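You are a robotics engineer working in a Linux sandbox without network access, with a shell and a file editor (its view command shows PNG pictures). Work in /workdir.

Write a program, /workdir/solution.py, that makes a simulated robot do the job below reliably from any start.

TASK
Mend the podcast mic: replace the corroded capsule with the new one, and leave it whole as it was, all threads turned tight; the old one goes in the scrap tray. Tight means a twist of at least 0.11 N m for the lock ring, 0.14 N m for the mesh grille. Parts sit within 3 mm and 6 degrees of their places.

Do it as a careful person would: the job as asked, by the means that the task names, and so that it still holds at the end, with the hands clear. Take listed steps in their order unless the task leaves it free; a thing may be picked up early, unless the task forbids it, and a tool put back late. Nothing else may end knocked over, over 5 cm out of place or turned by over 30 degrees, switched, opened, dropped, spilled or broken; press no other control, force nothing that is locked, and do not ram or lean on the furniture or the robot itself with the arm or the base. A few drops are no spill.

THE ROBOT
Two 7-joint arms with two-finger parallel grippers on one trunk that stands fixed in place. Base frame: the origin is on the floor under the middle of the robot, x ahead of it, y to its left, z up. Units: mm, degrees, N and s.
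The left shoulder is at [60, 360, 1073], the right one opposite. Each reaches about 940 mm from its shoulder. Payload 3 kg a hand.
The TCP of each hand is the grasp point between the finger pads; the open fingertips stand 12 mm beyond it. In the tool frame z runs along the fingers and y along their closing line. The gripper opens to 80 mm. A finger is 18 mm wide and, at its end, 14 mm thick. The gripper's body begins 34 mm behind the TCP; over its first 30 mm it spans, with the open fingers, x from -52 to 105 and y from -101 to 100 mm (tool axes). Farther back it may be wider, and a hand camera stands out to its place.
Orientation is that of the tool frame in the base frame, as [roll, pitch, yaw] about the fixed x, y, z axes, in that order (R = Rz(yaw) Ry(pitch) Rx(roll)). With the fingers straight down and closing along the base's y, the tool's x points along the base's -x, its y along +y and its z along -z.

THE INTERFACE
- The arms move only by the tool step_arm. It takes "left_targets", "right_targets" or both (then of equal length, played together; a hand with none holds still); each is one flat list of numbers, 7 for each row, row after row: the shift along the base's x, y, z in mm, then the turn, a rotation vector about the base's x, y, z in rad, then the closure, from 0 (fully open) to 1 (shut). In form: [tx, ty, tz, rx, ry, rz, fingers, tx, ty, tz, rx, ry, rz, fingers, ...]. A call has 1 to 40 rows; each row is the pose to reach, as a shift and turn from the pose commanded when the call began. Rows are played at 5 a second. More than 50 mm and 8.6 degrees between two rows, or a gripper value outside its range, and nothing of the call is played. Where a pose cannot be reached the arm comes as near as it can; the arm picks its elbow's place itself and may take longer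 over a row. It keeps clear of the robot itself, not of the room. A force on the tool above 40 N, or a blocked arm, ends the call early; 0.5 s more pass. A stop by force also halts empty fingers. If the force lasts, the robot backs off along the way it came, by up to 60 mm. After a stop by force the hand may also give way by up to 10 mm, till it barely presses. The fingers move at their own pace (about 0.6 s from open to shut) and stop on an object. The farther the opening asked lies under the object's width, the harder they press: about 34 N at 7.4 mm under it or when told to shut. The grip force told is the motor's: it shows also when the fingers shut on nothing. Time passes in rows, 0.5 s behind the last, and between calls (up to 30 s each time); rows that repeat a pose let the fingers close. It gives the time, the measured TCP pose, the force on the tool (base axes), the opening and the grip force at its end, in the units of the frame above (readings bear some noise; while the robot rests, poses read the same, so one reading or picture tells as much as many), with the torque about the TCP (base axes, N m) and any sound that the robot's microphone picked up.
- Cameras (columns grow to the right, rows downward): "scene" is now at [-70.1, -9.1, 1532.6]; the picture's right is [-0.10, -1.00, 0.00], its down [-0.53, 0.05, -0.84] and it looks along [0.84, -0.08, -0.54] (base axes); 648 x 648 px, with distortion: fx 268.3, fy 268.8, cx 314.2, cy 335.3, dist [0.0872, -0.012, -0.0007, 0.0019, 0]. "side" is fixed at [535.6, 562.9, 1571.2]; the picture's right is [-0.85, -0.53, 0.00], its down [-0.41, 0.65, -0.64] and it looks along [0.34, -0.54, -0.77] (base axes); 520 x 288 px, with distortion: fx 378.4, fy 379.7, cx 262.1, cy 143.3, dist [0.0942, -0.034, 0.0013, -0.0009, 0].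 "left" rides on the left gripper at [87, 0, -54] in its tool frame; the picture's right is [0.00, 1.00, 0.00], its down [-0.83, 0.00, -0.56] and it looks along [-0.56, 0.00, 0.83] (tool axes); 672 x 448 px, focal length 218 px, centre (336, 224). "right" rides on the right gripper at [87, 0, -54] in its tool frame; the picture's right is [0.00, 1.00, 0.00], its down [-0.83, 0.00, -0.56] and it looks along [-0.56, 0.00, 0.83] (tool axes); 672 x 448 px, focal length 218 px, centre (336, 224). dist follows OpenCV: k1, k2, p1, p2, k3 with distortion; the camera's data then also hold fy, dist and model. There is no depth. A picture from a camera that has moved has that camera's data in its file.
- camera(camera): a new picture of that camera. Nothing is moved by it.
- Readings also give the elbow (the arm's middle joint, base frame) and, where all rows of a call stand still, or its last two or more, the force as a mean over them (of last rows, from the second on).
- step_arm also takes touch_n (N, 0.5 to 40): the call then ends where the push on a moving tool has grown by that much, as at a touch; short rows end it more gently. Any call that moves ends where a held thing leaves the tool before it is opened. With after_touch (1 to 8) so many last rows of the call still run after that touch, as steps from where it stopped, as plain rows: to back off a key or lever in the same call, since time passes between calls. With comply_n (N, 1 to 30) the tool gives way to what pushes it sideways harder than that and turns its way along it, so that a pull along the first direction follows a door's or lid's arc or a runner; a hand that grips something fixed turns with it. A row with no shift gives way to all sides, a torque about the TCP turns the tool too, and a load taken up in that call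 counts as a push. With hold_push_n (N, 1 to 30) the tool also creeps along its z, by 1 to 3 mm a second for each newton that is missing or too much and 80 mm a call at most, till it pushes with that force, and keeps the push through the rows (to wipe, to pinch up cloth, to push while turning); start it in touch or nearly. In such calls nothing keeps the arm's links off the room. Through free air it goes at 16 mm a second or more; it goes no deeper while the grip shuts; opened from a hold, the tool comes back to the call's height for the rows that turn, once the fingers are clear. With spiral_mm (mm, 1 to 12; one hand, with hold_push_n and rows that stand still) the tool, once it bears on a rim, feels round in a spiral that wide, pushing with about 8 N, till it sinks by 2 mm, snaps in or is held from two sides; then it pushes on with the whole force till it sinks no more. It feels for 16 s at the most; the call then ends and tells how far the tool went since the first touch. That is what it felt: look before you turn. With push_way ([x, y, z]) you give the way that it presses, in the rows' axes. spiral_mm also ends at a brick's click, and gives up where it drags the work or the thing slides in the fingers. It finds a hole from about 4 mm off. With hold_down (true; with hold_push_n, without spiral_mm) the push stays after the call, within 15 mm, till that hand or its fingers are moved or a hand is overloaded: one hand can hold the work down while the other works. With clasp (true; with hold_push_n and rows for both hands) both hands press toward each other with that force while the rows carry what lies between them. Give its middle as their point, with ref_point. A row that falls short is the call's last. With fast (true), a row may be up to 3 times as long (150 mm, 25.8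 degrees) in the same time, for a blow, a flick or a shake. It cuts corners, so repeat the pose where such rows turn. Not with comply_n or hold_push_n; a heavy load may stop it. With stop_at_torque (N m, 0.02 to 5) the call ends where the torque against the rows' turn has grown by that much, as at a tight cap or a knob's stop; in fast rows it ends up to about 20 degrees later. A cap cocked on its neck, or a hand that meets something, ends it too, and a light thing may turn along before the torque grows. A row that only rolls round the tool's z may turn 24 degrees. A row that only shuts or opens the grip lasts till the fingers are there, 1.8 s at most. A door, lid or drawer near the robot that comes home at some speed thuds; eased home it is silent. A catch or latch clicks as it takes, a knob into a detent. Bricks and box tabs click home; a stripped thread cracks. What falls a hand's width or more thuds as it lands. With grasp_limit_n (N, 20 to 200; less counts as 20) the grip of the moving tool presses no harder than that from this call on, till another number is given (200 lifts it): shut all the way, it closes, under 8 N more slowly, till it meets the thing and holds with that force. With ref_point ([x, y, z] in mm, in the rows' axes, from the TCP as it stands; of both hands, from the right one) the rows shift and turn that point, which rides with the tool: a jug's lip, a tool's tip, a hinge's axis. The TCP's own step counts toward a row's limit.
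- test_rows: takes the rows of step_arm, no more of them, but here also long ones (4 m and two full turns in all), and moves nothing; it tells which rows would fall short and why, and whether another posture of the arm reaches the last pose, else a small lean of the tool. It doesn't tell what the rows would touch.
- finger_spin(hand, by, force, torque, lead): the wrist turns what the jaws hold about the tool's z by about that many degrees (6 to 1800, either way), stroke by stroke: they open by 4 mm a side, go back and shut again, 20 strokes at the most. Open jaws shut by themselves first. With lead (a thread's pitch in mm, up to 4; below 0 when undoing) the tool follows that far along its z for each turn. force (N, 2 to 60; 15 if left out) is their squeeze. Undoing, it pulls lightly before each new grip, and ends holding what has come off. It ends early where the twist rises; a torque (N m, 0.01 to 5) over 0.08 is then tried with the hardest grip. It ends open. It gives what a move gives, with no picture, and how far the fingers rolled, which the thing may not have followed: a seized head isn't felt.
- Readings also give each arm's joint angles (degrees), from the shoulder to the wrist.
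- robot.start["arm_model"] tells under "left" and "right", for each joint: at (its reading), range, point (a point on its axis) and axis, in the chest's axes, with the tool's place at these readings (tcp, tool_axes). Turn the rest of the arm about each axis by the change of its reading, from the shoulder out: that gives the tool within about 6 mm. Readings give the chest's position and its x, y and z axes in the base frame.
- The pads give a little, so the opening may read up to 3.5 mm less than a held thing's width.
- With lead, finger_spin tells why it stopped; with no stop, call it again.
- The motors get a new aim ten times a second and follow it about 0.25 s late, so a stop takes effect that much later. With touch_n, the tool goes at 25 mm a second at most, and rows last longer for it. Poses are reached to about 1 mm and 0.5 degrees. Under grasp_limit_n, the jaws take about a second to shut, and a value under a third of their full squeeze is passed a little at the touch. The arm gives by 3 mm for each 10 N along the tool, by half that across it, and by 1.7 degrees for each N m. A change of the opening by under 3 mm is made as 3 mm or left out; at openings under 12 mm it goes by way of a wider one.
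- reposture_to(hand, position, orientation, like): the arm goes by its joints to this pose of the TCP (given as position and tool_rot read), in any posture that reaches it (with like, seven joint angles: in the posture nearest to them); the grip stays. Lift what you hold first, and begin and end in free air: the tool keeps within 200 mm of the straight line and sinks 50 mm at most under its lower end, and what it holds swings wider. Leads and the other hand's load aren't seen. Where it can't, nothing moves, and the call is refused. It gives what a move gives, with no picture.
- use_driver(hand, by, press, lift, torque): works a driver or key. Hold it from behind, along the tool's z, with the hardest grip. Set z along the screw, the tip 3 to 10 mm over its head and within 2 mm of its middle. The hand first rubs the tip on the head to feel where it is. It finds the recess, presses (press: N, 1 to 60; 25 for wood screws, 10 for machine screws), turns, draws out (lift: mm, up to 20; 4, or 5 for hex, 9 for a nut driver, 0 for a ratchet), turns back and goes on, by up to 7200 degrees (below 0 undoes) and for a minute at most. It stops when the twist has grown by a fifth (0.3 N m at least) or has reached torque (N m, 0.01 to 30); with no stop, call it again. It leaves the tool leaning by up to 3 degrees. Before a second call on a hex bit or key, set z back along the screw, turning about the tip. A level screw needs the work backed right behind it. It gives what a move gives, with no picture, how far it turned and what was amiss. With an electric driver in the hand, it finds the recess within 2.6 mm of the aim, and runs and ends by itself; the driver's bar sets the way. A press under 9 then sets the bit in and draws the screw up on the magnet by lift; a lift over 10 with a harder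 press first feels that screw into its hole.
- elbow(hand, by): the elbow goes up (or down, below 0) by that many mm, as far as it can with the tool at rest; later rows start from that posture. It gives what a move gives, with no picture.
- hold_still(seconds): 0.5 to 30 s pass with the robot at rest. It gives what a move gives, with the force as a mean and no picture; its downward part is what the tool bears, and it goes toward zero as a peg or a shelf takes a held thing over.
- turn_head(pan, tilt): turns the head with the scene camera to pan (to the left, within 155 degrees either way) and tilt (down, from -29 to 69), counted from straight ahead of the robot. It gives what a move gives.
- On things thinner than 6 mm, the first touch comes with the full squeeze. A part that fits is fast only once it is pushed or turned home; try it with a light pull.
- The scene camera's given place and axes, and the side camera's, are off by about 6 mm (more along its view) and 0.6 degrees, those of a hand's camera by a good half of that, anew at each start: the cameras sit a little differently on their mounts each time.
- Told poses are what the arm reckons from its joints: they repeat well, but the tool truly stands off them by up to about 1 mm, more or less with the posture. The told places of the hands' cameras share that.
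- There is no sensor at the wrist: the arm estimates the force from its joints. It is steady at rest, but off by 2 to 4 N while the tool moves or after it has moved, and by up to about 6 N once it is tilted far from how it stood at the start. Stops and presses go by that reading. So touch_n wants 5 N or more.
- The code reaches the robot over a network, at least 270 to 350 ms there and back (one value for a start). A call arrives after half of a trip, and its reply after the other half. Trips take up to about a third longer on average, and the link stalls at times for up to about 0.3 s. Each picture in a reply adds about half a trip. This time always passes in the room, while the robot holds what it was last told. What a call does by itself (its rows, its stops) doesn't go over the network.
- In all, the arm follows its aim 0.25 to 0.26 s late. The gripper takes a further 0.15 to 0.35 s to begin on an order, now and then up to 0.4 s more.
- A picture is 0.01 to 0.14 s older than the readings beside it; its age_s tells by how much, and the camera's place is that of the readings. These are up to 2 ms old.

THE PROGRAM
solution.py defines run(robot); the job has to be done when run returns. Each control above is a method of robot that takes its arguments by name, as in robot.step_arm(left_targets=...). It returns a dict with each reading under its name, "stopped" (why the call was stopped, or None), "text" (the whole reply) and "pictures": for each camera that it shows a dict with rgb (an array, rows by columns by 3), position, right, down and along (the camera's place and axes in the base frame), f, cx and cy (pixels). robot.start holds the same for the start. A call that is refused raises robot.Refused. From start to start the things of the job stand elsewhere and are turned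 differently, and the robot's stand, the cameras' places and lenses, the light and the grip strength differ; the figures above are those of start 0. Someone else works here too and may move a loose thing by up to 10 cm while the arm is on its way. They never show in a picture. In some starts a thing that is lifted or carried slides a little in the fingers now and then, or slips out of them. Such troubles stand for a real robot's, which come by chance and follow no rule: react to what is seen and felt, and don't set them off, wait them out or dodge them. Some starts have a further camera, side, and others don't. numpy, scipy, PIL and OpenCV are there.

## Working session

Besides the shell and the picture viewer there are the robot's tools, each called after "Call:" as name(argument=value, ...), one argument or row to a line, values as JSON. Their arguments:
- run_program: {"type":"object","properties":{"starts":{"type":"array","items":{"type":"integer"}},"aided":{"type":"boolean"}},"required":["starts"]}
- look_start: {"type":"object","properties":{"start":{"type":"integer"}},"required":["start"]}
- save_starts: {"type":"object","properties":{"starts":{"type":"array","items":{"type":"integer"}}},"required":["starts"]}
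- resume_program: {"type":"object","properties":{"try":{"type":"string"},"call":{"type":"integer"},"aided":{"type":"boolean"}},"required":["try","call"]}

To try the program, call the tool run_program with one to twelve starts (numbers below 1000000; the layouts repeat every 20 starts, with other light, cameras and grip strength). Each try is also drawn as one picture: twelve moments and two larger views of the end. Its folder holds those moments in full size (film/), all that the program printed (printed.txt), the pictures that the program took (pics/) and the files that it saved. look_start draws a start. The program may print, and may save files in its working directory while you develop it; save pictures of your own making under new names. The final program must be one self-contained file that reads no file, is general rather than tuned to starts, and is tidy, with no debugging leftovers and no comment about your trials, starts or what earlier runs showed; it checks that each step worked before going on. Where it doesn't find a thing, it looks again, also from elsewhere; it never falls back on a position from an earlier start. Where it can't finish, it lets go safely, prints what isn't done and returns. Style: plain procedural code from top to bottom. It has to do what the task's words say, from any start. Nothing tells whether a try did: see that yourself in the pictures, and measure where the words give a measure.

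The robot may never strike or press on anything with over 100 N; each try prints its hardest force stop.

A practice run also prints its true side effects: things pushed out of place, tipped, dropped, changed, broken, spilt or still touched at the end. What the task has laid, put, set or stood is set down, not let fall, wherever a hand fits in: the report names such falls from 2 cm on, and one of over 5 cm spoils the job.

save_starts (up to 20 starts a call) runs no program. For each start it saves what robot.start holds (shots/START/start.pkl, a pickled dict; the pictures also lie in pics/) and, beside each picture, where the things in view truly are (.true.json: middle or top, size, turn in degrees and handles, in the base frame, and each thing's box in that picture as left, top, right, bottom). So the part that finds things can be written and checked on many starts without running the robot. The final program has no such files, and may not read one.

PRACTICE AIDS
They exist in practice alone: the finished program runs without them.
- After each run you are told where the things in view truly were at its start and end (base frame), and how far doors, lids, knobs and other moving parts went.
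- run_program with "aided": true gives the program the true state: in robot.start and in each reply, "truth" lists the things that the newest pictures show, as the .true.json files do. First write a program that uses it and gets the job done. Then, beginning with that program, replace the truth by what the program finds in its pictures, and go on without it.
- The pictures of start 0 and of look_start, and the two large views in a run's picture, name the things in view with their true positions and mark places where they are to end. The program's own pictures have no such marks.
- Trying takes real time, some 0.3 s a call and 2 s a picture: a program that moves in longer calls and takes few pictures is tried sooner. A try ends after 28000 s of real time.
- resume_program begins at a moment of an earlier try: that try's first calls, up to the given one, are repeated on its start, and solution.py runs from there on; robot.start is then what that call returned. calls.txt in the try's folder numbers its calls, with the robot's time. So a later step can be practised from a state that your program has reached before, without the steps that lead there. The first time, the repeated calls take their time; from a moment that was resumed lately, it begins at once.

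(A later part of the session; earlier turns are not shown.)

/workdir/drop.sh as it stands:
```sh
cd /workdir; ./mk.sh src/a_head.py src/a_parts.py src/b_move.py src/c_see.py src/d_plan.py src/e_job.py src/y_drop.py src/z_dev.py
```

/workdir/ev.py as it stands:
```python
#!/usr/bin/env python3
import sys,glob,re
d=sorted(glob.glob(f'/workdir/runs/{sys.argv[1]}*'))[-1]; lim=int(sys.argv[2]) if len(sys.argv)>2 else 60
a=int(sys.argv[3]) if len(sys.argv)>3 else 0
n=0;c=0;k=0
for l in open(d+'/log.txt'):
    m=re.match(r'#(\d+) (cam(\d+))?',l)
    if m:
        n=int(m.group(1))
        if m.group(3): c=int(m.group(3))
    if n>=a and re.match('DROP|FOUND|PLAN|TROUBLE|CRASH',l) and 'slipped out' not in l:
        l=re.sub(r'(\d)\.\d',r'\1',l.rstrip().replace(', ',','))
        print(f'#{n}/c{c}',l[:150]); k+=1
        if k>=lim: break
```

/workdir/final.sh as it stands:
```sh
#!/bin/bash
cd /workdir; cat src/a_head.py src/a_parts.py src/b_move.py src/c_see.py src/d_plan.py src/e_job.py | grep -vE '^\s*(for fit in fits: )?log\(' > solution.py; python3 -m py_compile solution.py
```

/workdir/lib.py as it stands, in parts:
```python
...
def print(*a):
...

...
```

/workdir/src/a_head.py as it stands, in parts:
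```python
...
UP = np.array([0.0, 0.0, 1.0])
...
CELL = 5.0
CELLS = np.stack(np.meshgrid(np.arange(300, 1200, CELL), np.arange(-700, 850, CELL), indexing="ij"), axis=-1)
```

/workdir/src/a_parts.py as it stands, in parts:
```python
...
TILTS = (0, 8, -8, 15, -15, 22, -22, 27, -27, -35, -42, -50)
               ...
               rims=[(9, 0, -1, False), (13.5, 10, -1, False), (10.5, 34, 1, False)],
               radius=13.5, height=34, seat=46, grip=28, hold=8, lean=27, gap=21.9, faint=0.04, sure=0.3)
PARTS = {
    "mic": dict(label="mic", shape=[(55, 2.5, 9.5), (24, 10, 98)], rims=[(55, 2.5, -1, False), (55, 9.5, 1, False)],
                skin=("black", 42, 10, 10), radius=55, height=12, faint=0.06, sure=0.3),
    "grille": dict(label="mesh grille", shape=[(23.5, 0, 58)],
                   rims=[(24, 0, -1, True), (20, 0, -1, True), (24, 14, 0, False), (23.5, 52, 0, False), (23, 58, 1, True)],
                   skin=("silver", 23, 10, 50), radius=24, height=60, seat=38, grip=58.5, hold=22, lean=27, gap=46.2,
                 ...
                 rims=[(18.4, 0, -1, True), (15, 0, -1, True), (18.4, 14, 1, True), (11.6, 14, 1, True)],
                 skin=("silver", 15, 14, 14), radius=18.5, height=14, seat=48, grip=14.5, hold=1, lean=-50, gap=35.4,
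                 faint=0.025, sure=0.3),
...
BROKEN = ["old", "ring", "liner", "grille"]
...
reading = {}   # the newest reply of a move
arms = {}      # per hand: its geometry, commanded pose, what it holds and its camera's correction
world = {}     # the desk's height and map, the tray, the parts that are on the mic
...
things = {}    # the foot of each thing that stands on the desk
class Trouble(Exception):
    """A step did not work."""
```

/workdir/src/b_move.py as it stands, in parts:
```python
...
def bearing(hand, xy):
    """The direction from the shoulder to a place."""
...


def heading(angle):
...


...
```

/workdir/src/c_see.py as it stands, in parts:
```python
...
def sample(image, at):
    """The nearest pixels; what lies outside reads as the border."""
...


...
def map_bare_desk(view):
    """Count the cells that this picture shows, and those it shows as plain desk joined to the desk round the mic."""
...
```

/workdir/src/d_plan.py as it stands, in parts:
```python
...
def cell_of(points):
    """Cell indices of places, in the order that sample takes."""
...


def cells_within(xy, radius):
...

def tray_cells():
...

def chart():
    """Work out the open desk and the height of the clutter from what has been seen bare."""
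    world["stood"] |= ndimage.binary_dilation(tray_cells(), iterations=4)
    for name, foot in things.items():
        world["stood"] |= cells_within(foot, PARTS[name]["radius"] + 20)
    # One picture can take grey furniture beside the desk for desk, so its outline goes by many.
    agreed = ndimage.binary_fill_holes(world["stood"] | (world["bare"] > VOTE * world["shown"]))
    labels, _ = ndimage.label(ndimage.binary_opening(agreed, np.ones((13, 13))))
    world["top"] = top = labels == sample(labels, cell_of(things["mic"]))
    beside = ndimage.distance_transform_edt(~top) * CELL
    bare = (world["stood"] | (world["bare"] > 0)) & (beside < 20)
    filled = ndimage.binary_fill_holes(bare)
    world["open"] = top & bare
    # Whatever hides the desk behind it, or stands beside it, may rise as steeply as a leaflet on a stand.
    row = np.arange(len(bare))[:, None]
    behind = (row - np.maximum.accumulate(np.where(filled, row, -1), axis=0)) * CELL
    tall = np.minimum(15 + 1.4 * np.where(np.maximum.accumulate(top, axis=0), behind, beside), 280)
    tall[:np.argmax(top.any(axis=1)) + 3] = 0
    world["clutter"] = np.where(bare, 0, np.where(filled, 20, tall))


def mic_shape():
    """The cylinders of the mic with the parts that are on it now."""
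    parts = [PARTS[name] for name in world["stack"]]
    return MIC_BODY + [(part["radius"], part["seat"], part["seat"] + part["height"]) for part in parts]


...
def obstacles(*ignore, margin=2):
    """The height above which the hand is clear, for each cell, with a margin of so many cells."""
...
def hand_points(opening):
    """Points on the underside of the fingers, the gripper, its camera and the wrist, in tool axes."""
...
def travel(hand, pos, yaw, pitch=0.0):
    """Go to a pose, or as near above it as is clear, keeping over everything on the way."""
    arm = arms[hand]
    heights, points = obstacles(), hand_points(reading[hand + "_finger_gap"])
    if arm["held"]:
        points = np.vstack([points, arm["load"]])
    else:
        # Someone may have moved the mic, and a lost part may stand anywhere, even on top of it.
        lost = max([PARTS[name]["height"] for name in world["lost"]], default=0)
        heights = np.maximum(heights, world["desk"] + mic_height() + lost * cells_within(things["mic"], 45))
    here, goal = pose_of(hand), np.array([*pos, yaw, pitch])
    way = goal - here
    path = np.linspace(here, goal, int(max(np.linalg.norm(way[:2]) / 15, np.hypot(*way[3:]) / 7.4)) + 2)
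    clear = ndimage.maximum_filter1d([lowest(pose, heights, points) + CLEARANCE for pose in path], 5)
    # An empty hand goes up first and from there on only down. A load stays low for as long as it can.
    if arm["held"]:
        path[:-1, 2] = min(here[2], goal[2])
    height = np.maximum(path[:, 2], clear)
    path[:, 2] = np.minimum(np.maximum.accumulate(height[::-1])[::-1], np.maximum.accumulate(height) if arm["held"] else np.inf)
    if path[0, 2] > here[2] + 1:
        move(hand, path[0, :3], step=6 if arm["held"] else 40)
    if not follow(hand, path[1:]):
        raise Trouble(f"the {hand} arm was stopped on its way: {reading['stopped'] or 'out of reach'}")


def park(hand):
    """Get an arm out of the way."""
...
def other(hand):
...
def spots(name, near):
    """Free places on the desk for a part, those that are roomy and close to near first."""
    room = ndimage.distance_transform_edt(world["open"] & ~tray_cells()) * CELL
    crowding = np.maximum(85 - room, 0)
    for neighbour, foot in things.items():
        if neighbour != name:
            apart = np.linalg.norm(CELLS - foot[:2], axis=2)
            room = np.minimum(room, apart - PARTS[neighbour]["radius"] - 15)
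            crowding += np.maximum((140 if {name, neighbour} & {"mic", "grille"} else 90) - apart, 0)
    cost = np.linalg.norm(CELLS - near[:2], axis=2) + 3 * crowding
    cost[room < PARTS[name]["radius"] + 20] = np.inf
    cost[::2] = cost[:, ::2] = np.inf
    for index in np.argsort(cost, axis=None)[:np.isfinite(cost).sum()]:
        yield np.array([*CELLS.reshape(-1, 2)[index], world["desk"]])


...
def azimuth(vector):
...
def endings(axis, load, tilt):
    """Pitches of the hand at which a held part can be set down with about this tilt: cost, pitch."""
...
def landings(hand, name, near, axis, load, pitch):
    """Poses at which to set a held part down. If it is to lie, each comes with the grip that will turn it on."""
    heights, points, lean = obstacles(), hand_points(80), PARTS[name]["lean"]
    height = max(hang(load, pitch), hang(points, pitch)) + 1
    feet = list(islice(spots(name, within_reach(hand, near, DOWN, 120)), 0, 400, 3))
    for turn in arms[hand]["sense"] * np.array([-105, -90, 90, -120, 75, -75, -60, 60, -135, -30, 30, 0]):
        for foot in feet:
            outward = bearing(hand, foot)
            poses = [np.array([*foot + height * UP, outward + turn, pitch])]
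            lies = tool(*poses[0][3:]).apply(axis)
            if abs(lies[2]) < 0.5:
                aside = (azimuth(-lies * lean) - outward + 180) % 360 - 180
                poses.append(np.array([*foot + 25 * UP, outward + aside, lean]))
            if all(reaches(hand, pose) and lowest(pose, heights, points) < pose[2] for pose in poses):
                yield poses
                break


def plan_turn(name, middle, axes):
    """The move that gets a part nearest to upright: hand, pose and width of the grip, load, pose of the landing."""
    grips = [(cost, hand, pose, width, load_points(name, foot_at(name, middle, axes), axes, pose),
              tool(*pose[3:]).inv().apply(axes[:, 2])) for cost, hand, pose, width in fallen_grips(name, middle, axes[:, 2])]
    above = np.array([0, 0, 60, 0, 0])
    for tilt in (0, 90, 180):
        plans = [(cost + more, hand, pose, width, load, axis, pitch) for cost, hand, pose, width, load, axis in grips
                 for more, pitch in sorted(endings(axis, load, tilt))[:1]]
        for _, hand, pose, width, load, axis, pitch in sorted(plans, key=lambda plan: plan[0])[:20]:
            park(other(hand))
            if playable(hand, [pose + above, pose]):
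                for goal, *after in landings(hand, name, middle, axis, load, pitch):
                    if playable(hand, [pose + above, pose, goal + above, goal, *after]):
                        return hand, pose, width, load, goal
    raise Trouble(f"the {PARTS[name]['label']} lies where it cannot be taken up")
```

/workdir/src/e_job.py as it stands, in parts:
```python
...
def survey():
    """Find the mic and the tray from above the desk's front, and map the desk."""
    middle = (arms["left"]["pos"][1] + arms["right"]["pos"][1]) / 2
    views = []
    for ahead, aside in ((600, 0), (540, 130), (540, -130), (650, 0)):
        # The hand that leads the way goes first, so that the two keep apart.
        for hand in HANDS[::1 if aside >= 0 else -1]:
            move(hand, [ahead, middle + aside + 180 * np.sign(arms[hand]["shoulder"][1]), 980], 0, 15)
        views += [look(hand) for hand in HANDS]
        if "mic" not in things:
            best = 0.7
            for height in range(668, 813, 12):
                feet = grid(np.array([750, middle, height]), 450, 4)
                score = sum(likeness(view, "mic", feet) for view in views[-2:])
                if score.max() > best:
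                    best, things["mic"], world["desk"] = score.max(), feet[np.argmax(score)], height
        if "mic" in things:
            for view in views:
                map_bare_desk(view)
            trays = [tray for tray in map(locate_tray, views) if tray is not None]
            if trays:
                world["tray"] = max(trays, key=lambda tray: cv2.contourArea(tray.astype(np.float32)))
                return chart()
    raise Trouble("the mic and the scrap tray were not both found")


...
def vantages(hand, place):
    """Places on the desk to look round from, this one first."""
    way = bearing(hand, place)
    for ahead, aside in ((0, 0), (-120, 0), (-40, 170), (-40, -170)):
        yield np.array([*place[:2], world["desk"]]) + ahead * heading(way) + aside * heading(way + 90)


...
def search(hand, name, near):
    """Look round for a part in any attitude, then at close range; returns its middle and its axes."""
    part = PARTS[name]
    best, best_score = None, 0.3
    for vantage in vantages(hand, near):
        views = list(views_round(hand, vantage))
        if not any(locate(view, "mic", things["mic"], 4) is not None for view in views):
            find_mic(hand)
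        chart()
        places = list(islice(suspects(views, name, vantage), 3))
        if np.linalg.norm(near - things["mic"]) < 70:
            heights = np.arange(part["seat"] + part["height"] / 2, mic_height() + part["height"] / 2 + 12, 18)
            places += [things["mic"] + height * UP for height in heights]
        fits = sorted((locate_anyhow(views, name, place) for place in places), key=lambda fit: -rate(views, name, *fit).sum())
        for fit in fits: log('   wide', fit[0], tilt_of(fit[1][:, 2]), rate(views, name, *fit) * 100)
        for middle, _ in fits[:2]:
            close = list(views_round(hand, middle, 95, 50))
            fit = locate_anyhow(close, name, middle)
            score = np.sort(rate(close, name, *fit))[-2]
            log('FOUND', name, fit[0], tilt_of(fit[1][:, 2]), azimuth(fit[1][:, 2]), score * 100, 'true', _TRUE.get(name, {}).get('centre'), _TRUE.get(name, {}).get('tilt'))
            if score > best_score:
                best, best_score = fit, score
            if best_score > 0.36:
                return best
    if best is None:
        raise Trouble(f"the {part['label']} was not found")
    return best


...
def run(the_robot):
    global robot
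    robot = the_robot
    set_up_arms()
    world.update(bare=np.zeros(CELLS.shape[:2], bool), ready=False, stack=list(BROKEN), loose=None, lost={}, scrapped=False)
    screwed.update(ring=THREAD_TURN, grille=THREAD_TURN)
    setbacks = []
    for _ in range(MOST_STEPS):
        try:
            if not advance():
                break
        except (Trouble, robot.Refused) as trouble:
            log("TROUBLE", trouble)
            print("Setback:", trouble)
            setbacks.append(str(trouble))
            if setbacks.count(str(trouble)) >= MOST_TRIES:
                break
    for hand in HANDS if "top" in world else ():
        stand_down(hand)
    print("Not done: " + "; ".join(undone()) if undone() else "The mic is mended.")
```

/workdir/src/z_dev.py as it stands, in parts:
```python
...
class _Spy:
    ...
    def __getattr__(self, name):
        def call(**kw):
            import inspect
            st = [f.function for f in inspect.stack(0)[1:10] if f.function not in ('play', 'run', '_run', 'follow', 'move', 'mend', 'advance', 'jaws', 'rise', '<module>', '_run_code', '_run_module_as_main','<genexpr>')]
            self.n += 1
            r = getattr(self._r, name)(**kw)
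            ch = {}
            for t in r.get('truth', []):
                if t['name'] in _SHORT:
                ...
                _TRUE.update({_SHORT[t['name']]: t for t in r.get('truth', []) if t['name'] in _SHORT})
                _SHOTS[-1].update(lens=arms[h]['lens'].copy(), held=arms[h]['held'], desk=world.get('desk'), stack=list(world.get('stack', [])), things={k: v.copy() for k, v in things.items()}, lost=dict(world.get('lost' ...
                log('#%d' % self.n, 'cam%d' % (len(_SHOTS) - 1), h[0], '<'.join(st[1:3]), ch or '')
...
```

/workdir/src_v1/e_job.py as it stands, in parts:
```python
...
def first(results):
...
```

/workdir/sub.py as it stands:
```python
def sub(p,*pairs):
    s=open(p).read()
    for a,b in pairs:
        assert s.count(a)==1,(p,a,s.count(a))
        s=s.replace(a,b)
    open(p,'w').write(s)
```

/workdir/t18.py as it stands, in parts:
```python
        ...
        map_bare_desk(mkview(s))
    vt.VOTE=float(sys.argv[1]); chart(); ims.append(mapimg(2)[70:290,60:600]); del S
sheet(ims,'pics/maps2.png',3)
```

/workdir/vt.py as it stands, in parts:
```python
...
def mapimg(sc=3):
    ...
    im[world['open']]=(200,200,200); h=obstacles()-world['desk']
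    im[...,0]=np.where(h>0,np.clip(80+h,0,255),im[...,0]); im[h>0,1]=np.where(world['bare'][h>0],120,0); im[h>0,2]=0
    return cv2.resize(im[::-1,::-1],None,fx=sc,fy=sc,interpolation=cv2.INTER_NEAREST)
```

View /workdir/pics/maps2.png

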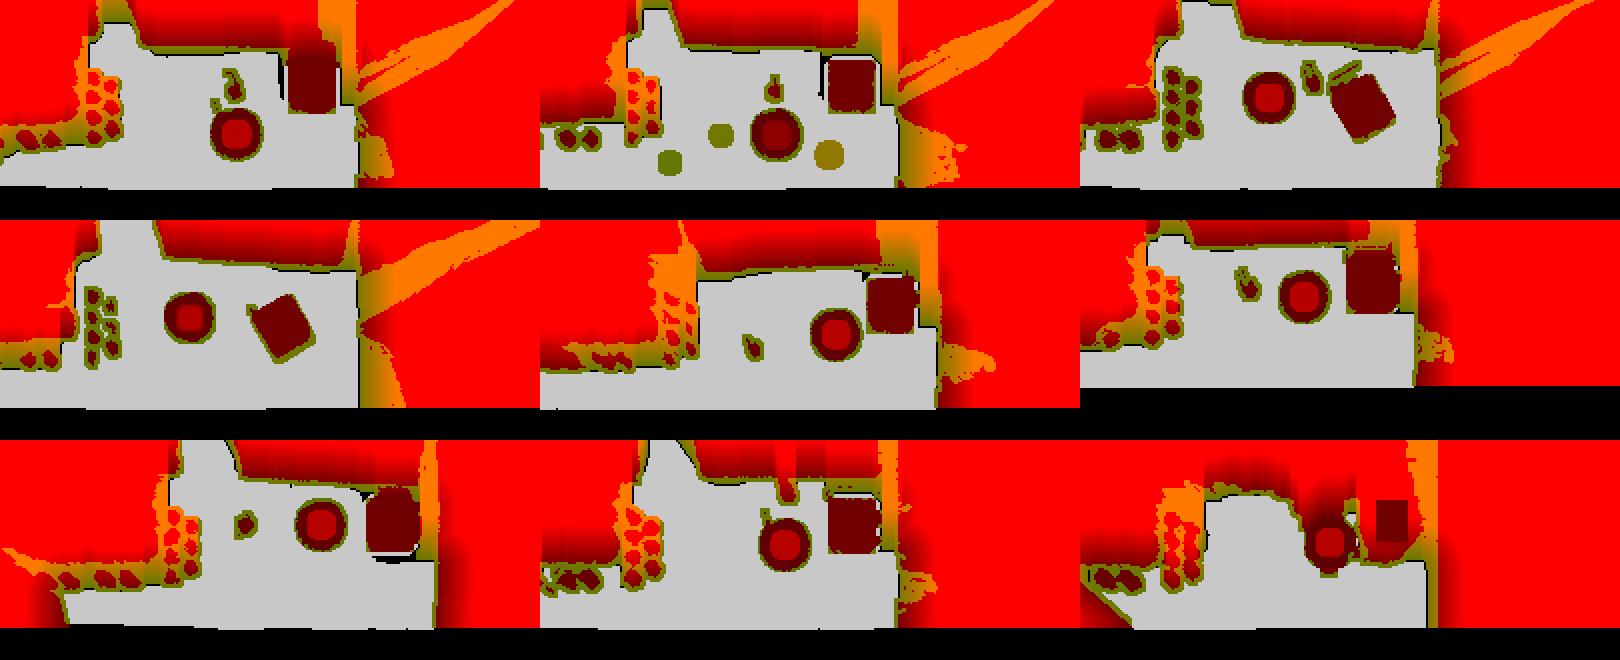

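```bash
cd /workdir; python3 - <<'E'
from sub import sub
s=open('src/d_plan.py').read()
a=s.index('def chart'); b=s.index('def mic_shape')
s=s[:a]+'''def desk_top(bare):
    """The wide area round the mic that these cells enclose."""
    labels, _ = ndimage.label(ndimage.binary_opening(ndimage.binary_fill_holes(bare), np.ones((13, 13))))
    return labels == sample(labels, cell_of(things["mic"]))


def chart():
    """Work out the open desk and the height of the clutter from what has been seen bare."""
    world["stood"] |= ndimage.binary_dilation(tray_cells(), iterations=4)
    for name, foot in things.items():
        world["stood"] |= cells_within(foot, PARTS[name]["radius"] + 20)
    # One picture can take grey furniture beside the desk for more desk, so its ends go by most pictures.
    width = desk_top(world["stood"] | (world["bare"] > world["shown"] / 2)).any(axis=0)
    bare = (world["stood"] | (world["bare"] > 0)) & width
    filled = ndimage.binary_fill_holes(bare)
    world["top"] = top = desk_top(bare)
    world["open"] = top & bare
    # Whatever hides the desk behind it, or stands beside it, may rise as steeply as a leaflet on a stand.
    row = np.arange(len(bare))[:, None]
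    behind = (row - np.maximum.accumulate(np.where(filled, row, -1), axis=0)) * np.maximum.accumulate(top, axis=0)
    beside = ndimage.distance_transform_edt(~width) * (row > np.argmax(top.any(axis=1)))
    tall = np.where(behind + beside > 0, np.minimum(15 + 1.4 * CELL * (behind + beside), 280), 0)
    world["clutter"] = np.where(bare, 0, np.where(filled, 20, tall))


'''+s[b:]
open('src/d_plan.py','w').write(s)
sub('src/d_plan.py',
('''                aside = (azimuth(-lies * lean) - outward + 180) % 360 - 180
                poses.append(np.array([*foot + 25 * UP, outward + aside, lean]))
''','''                aside = (azimuth(-lies) - outward + 180) % 360 - 180
                if not -125 < aside * arms[hand]["sense"] < 35:
                    break
                poses.append(np.array([*foot + 20 * UP, outward + aside, max(TILTS)]))
'''),
('''    heights, points, lean = obstacles(), hand_points(80), PARTS[name]["lean"]
''','''    heights, points = obstacles(), hand_points(80)
'''),
('''        raise Trouble(f"the {hand} arm was stopped on its way: {reading['stopped'] or 'out of reach'}")''','''        raise Trouble(f"the {hand} arm was stopped on its way")'''),
('''    crowding = np.maximum(85 - room, 0)''','''    crowding = np.maximum(95 - room, 0)'''),
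('''        plans = [(cost + more, hand, pose, width, load, axis, pitch) for cost, hand, pose, width, load, axis in grips
                 for more, pitch in sorted(endings(axis, load, tilt))[:1]]
        for _, hand, pose, width, load, axis, pitch in sorted(plans, key=lambda plan: plan[0])[:20]:
            park(other(hand))
''','''        plans = [(cost + more, hand, pose, width, load, axis, pitch) for cost, hand, pose, width, load, axis in grips
                 for more, pitch in sorted(endings(axis, load, tilt))[:1]]
        tried = []
        for _, hand, pose, width, load, axis, pitch in sorted(plans, key=lambda plan: plan[0]):
            if len(tried) > 24 or tried.count((hand, pose[3])) > 1:
                continue
            tried.append((hand, pose[3]))
            park(other(hand))
'''))
s=open('src/a_parts.py').read().replace(' lean=27,','').replace(' lean=-50,',''); open('src/a_parts.py','w').write(s)
sub('src/e_job.py',
('''    """Places on the desk to look round from, this one first."""
    way = bearing(hand, place)
    for ahead, aside in ((0, 0), (-120, 0), (-40, 170), (-40, -170)):
        yield np.array([*place[:2], world["desk"]]) + ahead * heading(way) + aside * heading(way + 90)
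''','''    """Places well inside the desk's edges to look round from, the nearest to this one first."""
    way = bearing(hand, place)
    inside = CELLS[ndimage.binary_erosion(world["top"], iterations=10)]
    for ahead, aside in ((0, 0), (-120, 0), (-40, 170), (-40, -170)):
        wish = place + ahead * heading(way) + aside * heading(way + 90)
        yield np.array([*inside[np.argmin(np.linalg.norm(inside - wish[:2], axis=1))], world["desk"]])
'''),
('''        for middle, _ in fits[:2]:
''','''        for middle in [middle for middle, _ in fits if middle[2] > world["desk"] + 2][:2]:
'''),
('''    world.update(bare=np.zeros(CELLS.shape[:2], bool), ready=False, stack=list(BROKEN), loose=None, lost={}, scrapped=False)
''','''    world.update(ready=False, stack=list(BROKEN), loose=None, lost={}, scrapped=False)
'''),
('''    middle = (arms["left"]["pos"][1] + arms["right"]["pos"][1]) / 2
    views = []
''','''    middle = (arms["left"]["pos"][1] + arms["right"]["pos"][1]) / 2
    size = CELLS.shape[:2]
    world.update(shown=np.zeros(size), bare=np.zeros(size), stood=np.zeros(size, bool))
    views = []
'''),
('''            for view in views:
                map_bare_desk(view)
            trays =''','''            for view in views:
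                if "bare" not in view:
                    map_bare_desk(view)
            trays ='''))
sub('src/z_dev.py',("bare=np.packbits(world['bare']) if 'bare' in world else None","maps={k: world[k].astype(np.uint8) for k in ('bare', 'shown', 'stood')} if 'search' in st and 'bare' in world else None"))
sub('vt.py',("np.where(world['bare'][h>0],120,0)","np.where(world['open'][h>0],120,0)"))
E
sed -i 's/vt.VOTE=float(sys.argv\[1\]); //' t18.py; python3 t18.py
```

```text
(no output)
```

View /workdir/pics/maps2.png

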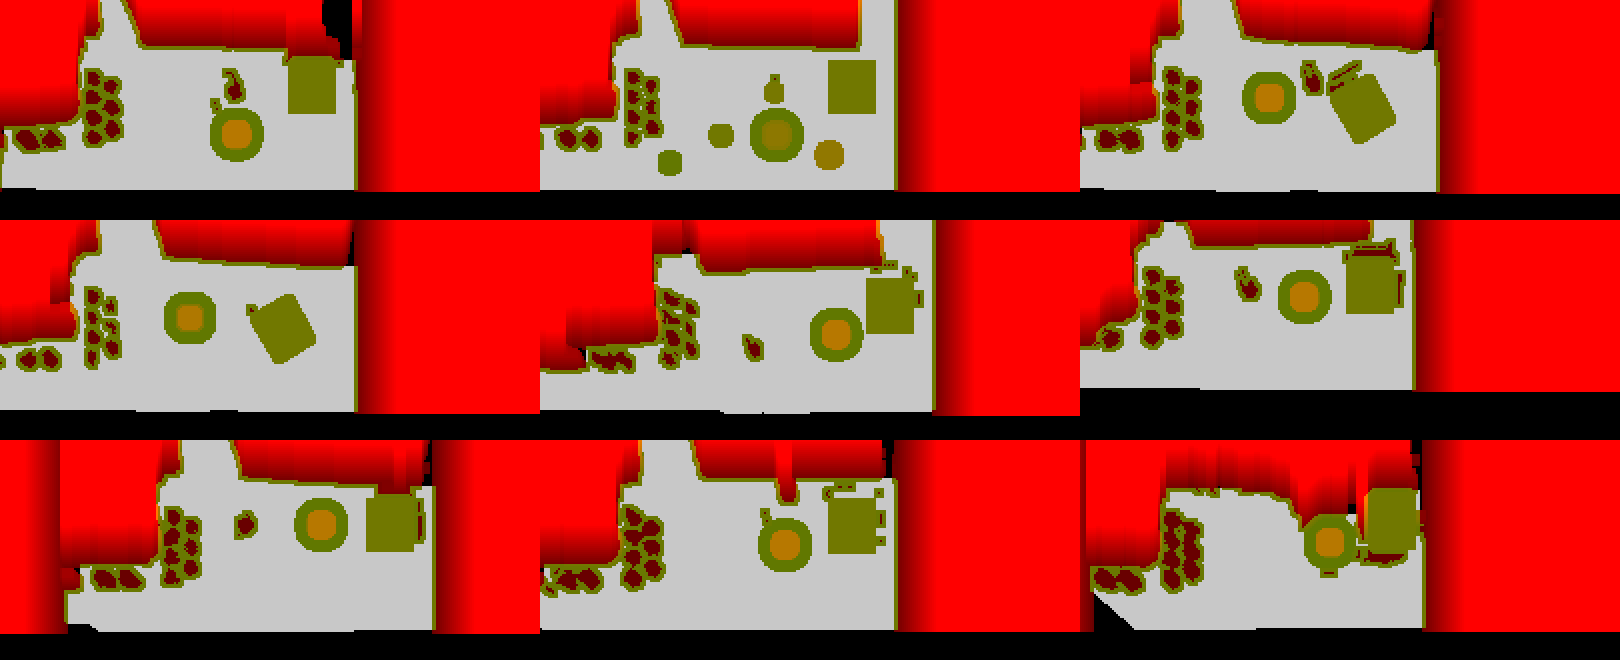

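```bash
cd /workdir; ./drop.sh
```

```text
(no output)
```

Call:
run_program(
  starts=[2,17,18,11],
  aided=true,
)

```text
start 2: the program ran to its end; ended at 1470 s after 478 calls; force stops 0; side effects: none; picture: runs/046_start2/film.png
truly, at the start (base frame, mm): podcast mic middle [759.0, 85.0, 768.0], turned -73.0 degrees; new capsule middle [884.0, 78.0, 757.0], turned 177.0 degrees; pop liner middle [759.0, 85.0, 816.0], turned -73.0 degrees; lock ring middle [759.0, 85.0, 795.0], turned -73.0 degrees; mesh grille middle [759.0, 85.0, 808.0], turned -73.0 degrees; pod scrap top [810.0, -80.0, 744.0], turned -90.0 degrees; pink keycap middle [700.0, 412.0, 746.0], turned -90.0 degrees; cream keycap middle [675.0, 460.0, 746.0], turned -90.0 degrees; pink keycap middle [725.0, 460.0, 746.0], turned -90.0 degrees; cream keycap middle [750.0, 412.0, 746.0], turned -90.0 degrees; black knob middle [670.0, 565.0, 748.0], turned -90.0 degrees; scrap tray middle [810.0, -80.0, 754.0], turned -90.0 degrees; cream keycap middle [775.0, 460.0, 746.0], turned -90.0 degrees; cream keycap middle [800.0, 412.0, 746.0], turned -90.0 degrees; black knob middle [670.0, 620.0, 748.0], turned -90.0 degrees; teal keycap middle [825.0, 460.0, 746.0], turned -90.0 degrees
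truly, at the end (base frame, mm): podcast mic middle [757.0, 87.0, 768.0], turned -79.0 degrees; new capsule middle [758.0, 87.0, 803.0], turned -171.0 degrees; pop liner middle [758.0, 87.0, 816.0], turned -71.0 degrees; lock ring middle [757.0, 87.0, 795.0], turned -41.0 degrees; mesh grille middle [757.0, 87.0, 808.0], turned -45.0 degrees; corroded capsule middle [807.0, -81.0, 761.0], turned -81.0 degrees; pod scrap top [810.0, -80.0, 744.0], turned -90.0 degrees; cream keycap middle [675.0, 460.0, 746.0], turned -90.0 degrees; black knob middle [670.0, 565.0, 748.0], turned -90.0 degrees; pink keycap middle [700.0, 412.0, 746.0], turned -90.0 degrees; pink keycap middle [725.0, 460.0, 746.0], turned -90.0 degrees; black knob middle [670.0, 620.0, 748.0], turned -90.0 degrees; cream keycap middle [750.0, 412.0, 746.0], turned -90.0 degrees; cream keycap middle [775.0, 460.0, 746.0], turned -90.0 degrees
Setback: the mesh grille slipped out of the fingers
Setback: the pop liner slipped out of the fingers
Setback: the lock ring slipped out of the fingers
Setback: the new capsule slipped out of the fingers
The mic is mended.

start 17: the program ran to its end; ended at 1770 s after 643 calls; force stops 0; side effects: none; picture: runs/046_start17/film.png
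truly, at the start (base frame, mm): podcast mic middle [686.0, 106.0, 768.0], turned -84.0 degrees; new capsule middle [791.0, 111.0, 757.0], turned 54.0 degrees; pop liner middle [686.0, 106.0, 816.0], turned -84.0 degrees; lock ring middle [686.0, 106.0, 795.0], turned -84.0 degrees; mesh grille middle [686.0, 106.0, 808.0], turned -84.0 degrees; pod scrap top [810.0, -80.0, 744.0], turned -90.0 degrees; scrap tray middle [810.0, -80.0, 754.0], turned -90.0 degrees; pink keycap middle [700.0, 412.0, 746.0], turned -90.0 degrees; cream keycap middle [675.0, 460.0, 746.0], turned -90.0 degrees; pink keycap middle [725.0, 460.0, 746.0], turned -90.0 degrees; cream keycap middle [750.0, 412.0, 746.0], turned -90.0 degrees; black knob middle [670.0, 565.0, 748.0], turned -90.0 degrees
truly, at the end (base frame, mm): podcast mic middle [806.0, 285.0, 768.0], turned 5.0 degrees; new capsule middle [886.0, 96.0, 753.0], turned 90.0 degrees; pop liner middle [653.0, -35.0, 754.0], turned -95.0 degrees; lock ring middle [615.0, 404.0, 747.0], turned 66.0 degrees; mesh grille middle [702.0, 283.0, 770.0], turned -28.0 degrees; corroded capsule middle [805.0, -83.0, 761.0], turned -46.0 degrees; pod scrap top [810.0, -80.0, 744.0], turned -90.0 degrees; cream keycap middle [675.0, 460.0, 746.0], turned -90.0 degrees; black knob middle [670.0, 565.0, 748.0], turned -90.0 degrees; pink keycap middle [700.0, 412.0, 746.0], turned -90.0 degrees; pink keycap middle [725.0, 460.0, 746.0], turned -90.0 degrees; black knob middle [670.0, 620.0, 748.0], turned -90.0 degrees; cream keycap middle [750.0, 412.0, 746.0], turned -90.0 degrees; cream keycap middle [775.0, 460.0, 746.0], turned -90.0 degrees
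Setback: the mesh grille slipped out of the fingers
Setback: the lock ring slipped out of the fingers
Setback: the corroded capsule slipped out of the fingers
Setback: the new capsule slipped out of the fingers
Setback: the new capsule slipped out of the fingers
Setback: the mic was not found
Setback: the mic was not found
Setback: the mic was not found
Setback: the mic was not found
Not done: the new capsule is not fitted; the lock ring is not fitted; the pop liner is not fitted; the mesh grille is not fitted

start 18: the program ran to its end; ended at 1506 s after 392 calls; force stops 0; side effects: pod grille on the floor; picture: runs/046_start18/film.png
truly, at the start (base frame, mm): podcast mic middle [699.0, 151.0, 768.0], turned -83.0 degrees; new capsule middle [863.0, 270.0, 757.0], turned -52.0 degrees; pop liner middle [699.0, 151.0, 816.0], turned -83.0 degrees; lock ring middle [699.0, 151.0, 795.0], turned -83.0 degrees; mesh grille middle [699.0, 151.0, 808.0], turned -83.0 degrees; pod scrap top [860.0, 20.0, 744.0], turned -90.0 degrees; scrap tray middle [860.0, 20.0, 754.0], turned -90.0 degrees; pink keycap middle [750.0, 512.0, 746.0], turned -90.0 degrees
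truly, at the end (base frame, mm): podcast mic middle [700.0, 150.0, 768.0], turned -79.0 degrees; new capsule middle [863.0, 270.0, 757.0], turned -52.0 degrees; pop liner middle [698.0, 151.0, 816.0], turned -78.0 degrees; lock ring middle [700.0, 150.0, 795.0], turned -79.0 degrees; mesh grille middle [-488.0, 145.0, 24.0], turned -153.0 degrees; pod scrap top [860.0, 20.0, 744.0], turned -90.0 degrees; cream keycap middle [725.0, 560.0, 746.0], turned -90.0 degrees; pink keycap middle [750.0, 512.0, 746.0], turned -90.0 degrees; pink keycap middle [775.0, 560.0, 746.0], turned -90.0 degrees; black knob middle [720.0, 665.0, 748.0], turned -90.0 degrees
Setback: the mesh grille slipped out of the fingers
Setback: the mesh grille lies where it cannot be taken up
Setback: the mesh grille lies where it cannot be taken up
Setback: the mesh grille lies where it cannot be taken up
Setback: the mesh grille lies where it cannot be taken up
Not done: the corroded capsule is not in the scrap tray; the new capsule is not fitted; the lock ring is not fitted; the pop liner is not fitted; the mesh grille is not fitted

start 11: the program ran to its end; ended at 2342 s after 796 calls; force stops 0; side effects: none; picture: runs/046_start11/film.png
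truly, at the start (base frame, mm): podcast mic middle [769.0, 74.0, 768.0], turned -76.0 degrees; new capsule middle [873.0, 64.0, 757.0], turned -11.0 degrees; pop liner middle [769.0, 74.0, 816.0], turned -76.0 degrees; lock ring middle [769.0, 74.0, 795.0], turned -76.0 degrees; mesh grille middle [769.0, 74.0, 808.0], turned -76.0 degrees; pod scrap top [810.0, -80.0, 744.0], turned -90.0 degrees; pink keycap middle [700.0, 412.0, 746.0], turned -90.0 degrees; cream keycap middle [675.0, 460.0, 746.0], turned -90.0 degrees; pink keycap middle [725.0, 460.0, 746.0], turned -90.0 degrees; cream keycap middle [750.0, 412.0, 746.0], turned -90.0 degrees; scrap tray middle [810.0, -80.0, 754.0], turned -90.0 degrees; cream keycap middle [775.0, 460.0, 746.0], turned -90.0 degrees; black knob middle [670.0, 565.0, 748.0], turned -90.0 degrees; cream keycap middle [800.0, 412.0, 746.0], turned -90.0 degrees; teal keycap middle [825.0, 460.0, 746.0], turned -90.0 degrees; black knob middle [670.0, 620.0, 748.0], turned -90.0 degrees
truly, at the end (base frame, mm): podcast mic middle [769.0, 75.0, 768.0], turned -75.0 degrees; new capsule middle [769.0, 75.0, 803.0], turned -69.0 degrees; pop liner middle [770.0, 75.0, 816.0], turned 127.0 degrees; lock ring middle [769.0, 75.0, 795.0], turned -19.0 degrees; mesh grille middle [769.0, 75.0, 808.0], turned 5.0 degrees; corroded capsule middle [814.0, -91.0, 761.0], turned 115.0 degrees; pod scrap top [824.0, -92.0, 744.0], turned -88.0 degrees
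Setback: the mesh grille slipped out of the fingers
Setback: the pop liner slipped out of the fingers
Setback: the lock ring slipped out of the fingers
Setback: the corroded capsule slipped out of the fingers
Setback: the new capsule is not standing where it was
Setback: the new capsule could not be gripped
Setback: the new capsule slipped out of the fingers
Setback: the new capsule lies where it cannot be taken up
The mic is mended.
```

```bash
cd /workdir; ./ev.py 046_start17 30 380 | cut -c1-130; echo; ./ev.py 046_start18 5; echo; ./ev.py 046_start11 50 | grep -v "FOUND.*true.* 0$" | cut -c1-130; python3 - <<'E'
import pickle
for r in ('046_start17','046_start11'):
  S=pickle.load(open(f'/workdir/runs/{r}/shots.pkl','rb'))
  last={}
  for i,s in enumerate(S):
    for t in s['truth'] or []:
        if t['name'] in('podcast mic','scrap tray'):
            v=t['centre']; l=last.get(t['name'])
            if l is None or max(abs(a-b) for a,b in zip(v,l))>3: print(r,t['name'],i,s['call'],s['by'][1:3],v); last[t['name']]=v
E
```

```text
#401/c99 FOUND old [581,21,757] 0 -65 60 true [581,21,757] 0
#436/c107 DROP new 5 8 ['seat','fit','advance'] [712,107,848]
#455/c115 FOUND new [689,105,788] 43 160 37 true [886,96,753] 97
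#459/c115 PLAN left [684,106,800,-19,0] 21 [815,315,770,86,-42]
#509/c135 TROUBLE the mic was not found
#552/c155 TROUBLE the mic was not found
#595/c175 TROUBLE the mic was not found
#638/c195 TROUBLE the mic was not found

#47/c14 FOUND new [863,270,756] 2 -13 50 true [863,270,757] 0
#67/c17 DROP grille 8 11 ['carry','put_aside','advance'] [695,266,834]
#86/c25 FOUND grille [977,313,778] 57 1 27 true [-488,145,24] 90
#94/c29 FOUND grille [986,255,766] 40 0 25 true [-488,145,24] 90
#111/c37 FOUND grille [981,252,776] 58 1 29 true [-488,145,24] 90

#68/c17 DROP grille 6 11 ['carry','put_aside','advance'] [694,32,871]
#89/c25 FOUND grille [680,-2,764] 89 -108 35 true [682,-2,764] 90
#100/c29 FOUND grille [700,-3,764] 133 -22 21 true [682,-2,764] 90
#118/c37 FOUND grille [680,-2,764] 89 -108 37 true [682,-2,764] 90
#124/c37 PLAN right [673,-23,764,71,27] 46 [645,-25,793,134,-60]
#176/c48 DROP liner 3 10 ['carry','put_aside','advance'] [738,122,863]
#195/c56 FOUND liner [664,197,758] 92 -65 60 true [667,197,759] 90
#197/c56 PLAN left [665,194,757,-65,0] 36 [665,195,759,74,3]
#228/c64 FOUND liner [669,192,758] 90 74 60 true [671,192,759] 90
#231/c64 PLAN left [670,195,758,-105,27] 36 [675,235,759,-101,-57]
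#283/c75 DROP ring 5 10 ['carry','put_aside','advance'] [766,158,836]
#316/c86 DROP old 2 11 ['carry','scrap','advance'] [777,31,851]
#335/c94 FOUND old [740,-6,753] 96 73 49 true [741,-6,753] 97
#337/c94 PLAN left [742,1,755,-106,0] 21 [765,265,757,-112,-6]
#369/c102 FOUND old [757,261,753] 99 65 57 true [758,263,753] 97
#371/c102 PLAN left [760,269,756,-114,27] 21 [655,155,767,-124,-60]
#447/c120 TROUBLE the new capsule is not standing where it was
#504/c136 TROUBLE the new capsule could not be gripped
#552/c155 FOUND new [726,-38,752] 94 109 49 true [726,-38,753] 97
#563/c155 TROUBLE the new capsule lies where it cannot be taken up
#581/c163 FOUND new [726,-38,752] 94 109 49 true [726,-38,753] 97
#588/c163 PLAN right [723,-30,756,-70,-27] 21 [575,85,758,70,-30]
#619/c171 FOUND new [578,89,752] 96 -110 52 true [578,91,753] 97
#626/c171 PLAN left [575,82,756,69,27] 21 [635,155,767,-124,-60]
046_start17 podcast mic 0 3 ['survey', 'get_ready'] [686.0, 106.0, 768.0]
046_start17 scrap tray 0 3 ['survey', 'get_ready'] [810.0, -80.0, 754.0]
046_start17 podcast mic 116 470 ['views_round', 'search'] [806.0, 285.0, 768.0]
046_start11 podcast mic 0 3 ['survey', 'get_ready'] [769.0, 74.0, 768.0]
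046_start11 scrap tray 0 3 ['survey', 'get_ready'] [810.0, -80.0, 754.0]
046_start11 scrap tray 87 321 ['views_round', 'search'] [809.0, -85.0, 754.0]
046_start11 scrap tray 135 500 ['in_place', 'grasp'] [813.0, -84.0, 754.0]
046_start11 scrap tray 137 508 ['views_round', 'search'] [824.0, -92.0, 754.0]
```

```bash
cd /workdir; ./ev.py 046_start11 6 440 | cut -c1-150; ./LL 046_start11 'grasp|loc new|FOUND|cam.*new' 466 530 | cut -c1-150 | head -70
```

```text
#447/c120 TROUBLE the new capsule is not standing where it was
#466/c128 FOUND new [805,-9,757] 2 54 52 true [807,-8,757] 0
#504/c136 TROUBLE the new capsule could not be gripped
#523/c144 FOUND new [807,-9,756] 4 -43 52 true [807,-8,757] 0
#552/c155 FOUND new [726,-38,752] 94 109 49 true [726,-38,753] 97
#563/c155 TROUBLE the new capsule lies where it cannot be taken up
FOUND new [805.4,-9.2,757.6] 2.0 54.4 52.9 true [807,-8,757] 0
#467 1487.6 travel<park<grasp l [768.5,16.9,900.4] [-179.8,-0.2,-16.3] F [1.1,0.4,1] Mz -0.0 gap 80.0 e1144 j 48 51 -155
#468 1488.7 travel<park<grasp l [768.2,16.7,899.4] [-179.8,-0.1,-16.3] F [1.2,0.6,0.3] Mz -0.0 gap 80.0 e1144 j 47 51 -155
#469 1490.4 travel<park<grasp l [764.5,17.4,1027.5] [-179.9,-0.2,-16.3] F [2.5,0.6,-0.2] Mz -0.1 gap 80.0 e1173 j 48 39 -159
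#470 1495.3 travel<park<grasp l [591.1,251.4,1028.4] [-179.9,-0.2,92.8] F [2,0.1,2.3] Mz -0.1 gap 80.0 e1386 j 56 123 -73
#471 1499.4 travel<park<grasp l [448.8,439.3,1027.8] [-179.9,-0.2,179.9] F [1.6,1.3,1.1] Mz 0.0 gap 80.0 e1375 j 42 148 -30
#472 1500.5 travel<grasp<fit r [450.6,-439.9,1056.9] [179.9,0.2,-179.9] F [-2.3,0.5,1.6] Mz -0.2 gap 35.1 e1391 j -16 146 -5
#473 1505.7 travel<grasp<fit r [636.6,-213.6,965.6] [179.7,8.1,-151.1] F [-0.5,0.3,1.7] Mz 0.2 gap 35.1 e1364 j -5 121 -19
#474 1510.2 travel<grasp<fit r [805,-10.1,830.8] [179.6,15.4,-124.8] F [-2.1,0.3,1.4] Mz -0.1 gap 35.1 e1139 j 5 57 -35
#475 1511.7 grasp<fit r [805.1,-10,829.7] [179.6,15.4,-124.9] F [-1.3,0.2,1.9] Mz -0.0 gap 48.1 e1139 j 5 57 -35
#476 cam129 r in_place<grasp
   loc new 12 [807.6,-8.4,739.9] score 0.41 err [0.6,-0.4]
#477 1513.5 grasp<fit r [807.5,-8.5,833.7] [179.6,15.4,-124.9] F [-2.1,0.6,1.1] Mz -0.3 gap 48.1 e1135 j 5 55 -35
#478 cam130 r in_place<grasp
   loc new 12 [807.5,-8.2,739.9] score 0.37 err [0.5,-0.2]
#479 1515.4 grasp<fit r [807.8,-7.9,800] [179.7,15.6,-124.8] F [-3.7,0.7,2] Mz -0.1 gap 48.1 e1112 j 5 53 -35
#480 lower<grasp r[807.9,-7.6,781.7] y-125 F[-0.8,1.3,4.6] M0.2 g48.1 ["STOP 6t
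#481 1519.1 travel<grasp<fit r [807.2,-8.3,828.5] [179.8,15.3,-125] F [-1.2,1.5,2] Mz 0.0 gap 48.1 e1133 j 5 55 -35
#482 1520.2 travel<grasp<fit r [807.2,-8.2,828.5] [179.8,15.3,-125] F [-1.2,1.4,1.8] Mz 0.0 gap 48.1 e1133 j 5 55 -35
#483 1521.3 grasp<fit r [807.2,-8.2,828.5] [179.8,15.3,-125] F [-1.2,1.4,1.8] Mz 0.0 gap 48.1 e1133 j 5 55 -35
#484 cam131 r in_place<grasp
   loc new 12 [807.5,-8.3,739.9] score 0.37 err [0.5,-0.3]
#485 1523.1 grasp<fit r [807.4,-8.1,833] [179.8,15.3,-125] F [-0.2,0.9,1] Mz 0.0 gap 48.1 e1136 j 5 56 -35
#486 cam132 r in_place<grasp
   loc new 12 [807.8,-8.2,739.9] score 0.40 err [0.8,-0.2]
#487 1525.1 grasp<fit r [807.4,-8.2,796.3] [179.8,15.3,-125] F [-1.1,0.7,0.9] Mz 0.2 gap 48.1 e1110 j 5 53 -35
#488 lower<grasp r[808.8,-7.8,781.6] y-125 F[-0.8,0.6,5.3] M-0.1 g48.1 ["STOP 6t
#489 1528.5 travel<grasp<fit r [807.5,-8.4,828.7] [-180,15.2,-125] F [-0.1,0.4,3] Mz -0.1 gap 48.1 e1133 j 5 55 -34
#490 1529.6 travel<grasp<fit r [807.7,-8.3,829.1] [180,15.2,-124.9] F [-0.4,0.6,2.9] Mz -0.2 gap 48.1 e1133 j 5 55 -34
#491 1530.7 grasp<fit r [807.7,-8.3,829.1] [180,15.2,-124.9] F [-0.5,0.4,2.9] Mz -0.2 gap 48.1 e1133 j 5 55 -34
#492 cam133 r in_place<grasp
   loc new 12 [807.3,-8.4,739.9] score 0.42 err [0.3,-0.4]
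#493 1532.5 grasp<fit r [807.9,-8.3,833.8] [180,15.2,-124.9] F [-0.4,-0.2,2.2] Mz -0.2 gap 48.1 e1136 j 6 56 -34
#494 cam134 r in_place<grasp
   loc new 12 [807.8,-8.1,739.9] score 0.40 err [0.8,-0.1]
#495 1534.4 grasp<fit r [807.5,-8.6,797] [180,15.2,-124.9] F [-1.1,-0.2,1] Mz 0.0 gap 48.1 e1110 j 6 53 -35
#496 lower<grasp r[808.5,-7.9,781.8] y-125 F[-3.3,2.1,4.2] M-0.2 g48.1 ["STOP 6t
#497 1537.9 travel<grasp<fit r [806.9,-8,828] [179.8,15.3,-125.1] F [-1.4,1,1] Mz -0.1 gap 48.1 e1133 j 6 55 -34
#498 1539.0 travel<grasp<fit r [807.2,-7.9,828.5] [179.8,15.3,-125.1] F [-1.7,1.4,1.3] Mz -0.1 gap 48.1 e1133 j 6 55 -34
#499 1540.1 grasp<fit r [807.2,-7.9,828.5] [179.8,15.3,-125.1] F [-1.7,1.4,1.2] Mz -0.1 gap 48.1 e1133 j 6 55 -34
#500 cam135 r in_place<grasp
   loc new 12 [807.6,-8.3,739.9] score 0.38 err [0.6,-0.3]
#501 1541.9 grasp<fit r [807.4,-8.8,833.1] [179.8,15.3,-125.1] F [-1.3,2,1.6] Mz -0.1 gap 48.1 e1135 j 6 56 -34
#502 cam136 r in_place<grasp
   loc new 12 [807.5,-8.3,739.9] score 0.40 err [0.5,-0.3]
#503 1543.9 grasp<fit r [807.6,-9,796.9] [179.8,15.3,-125.1] F [-1.2,-0.5,0.5] Mz -0.1 gap 48.1 e1111 j 6 53 -34
#504 lower<grasp r[808.5,-7.8,781.8] y-125 F[-0.8,0.2,4.5] M0.2 g48.1 ["STOP 6t
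FOUND new [807.3,-9.1,756.8] 4.4 -43.5 52.7 true [807,-8,757] 0
#524 1601.3 travel<grasp<fit r [806,-8,829.8] [179.9,15.5,-124.7] F [-2.1,1,2] Mz -0.1 gap 80.0 e1136 j 6 56 -34
#525 1602.8 grasp<fit r [806.2,-8.4,829.4] [179.8,15.5,-125] F [-1.5,0.5,2] Mz -0.1 gap 48.1 e1136 j 6 56 -34
#526 cam145 r in_place<grasp
   loc new 12 [807.2,-8.3,739.9] score 0.36 err [0.2,-0.3]
#527 1604.7 grasp<fit r [807,-7.9,833.8] [179.9,15.5,-125] F [-2.3,1.2,1.1] Mz -0.1 gap 48.1 e1137 j 6 56 -34
#528 cam146 r in_place<grasp
   loc new 12 [807.5,-8.3,739.9] score 0.45 err [0.5,-0.3]
#529 1606.5 grasp<fit r [807.6,-8.4,797.5] [179.7,15.3,-125] F [-2.4,-0.5,3.3] Mz 0.1 gap 48.1 e1110 j 6 53 -35
#530 lower<grasp r[807.5,-8.6,769.2] y-125 F[-1.7,1.3,3.6] M0.0 g48.1 
```

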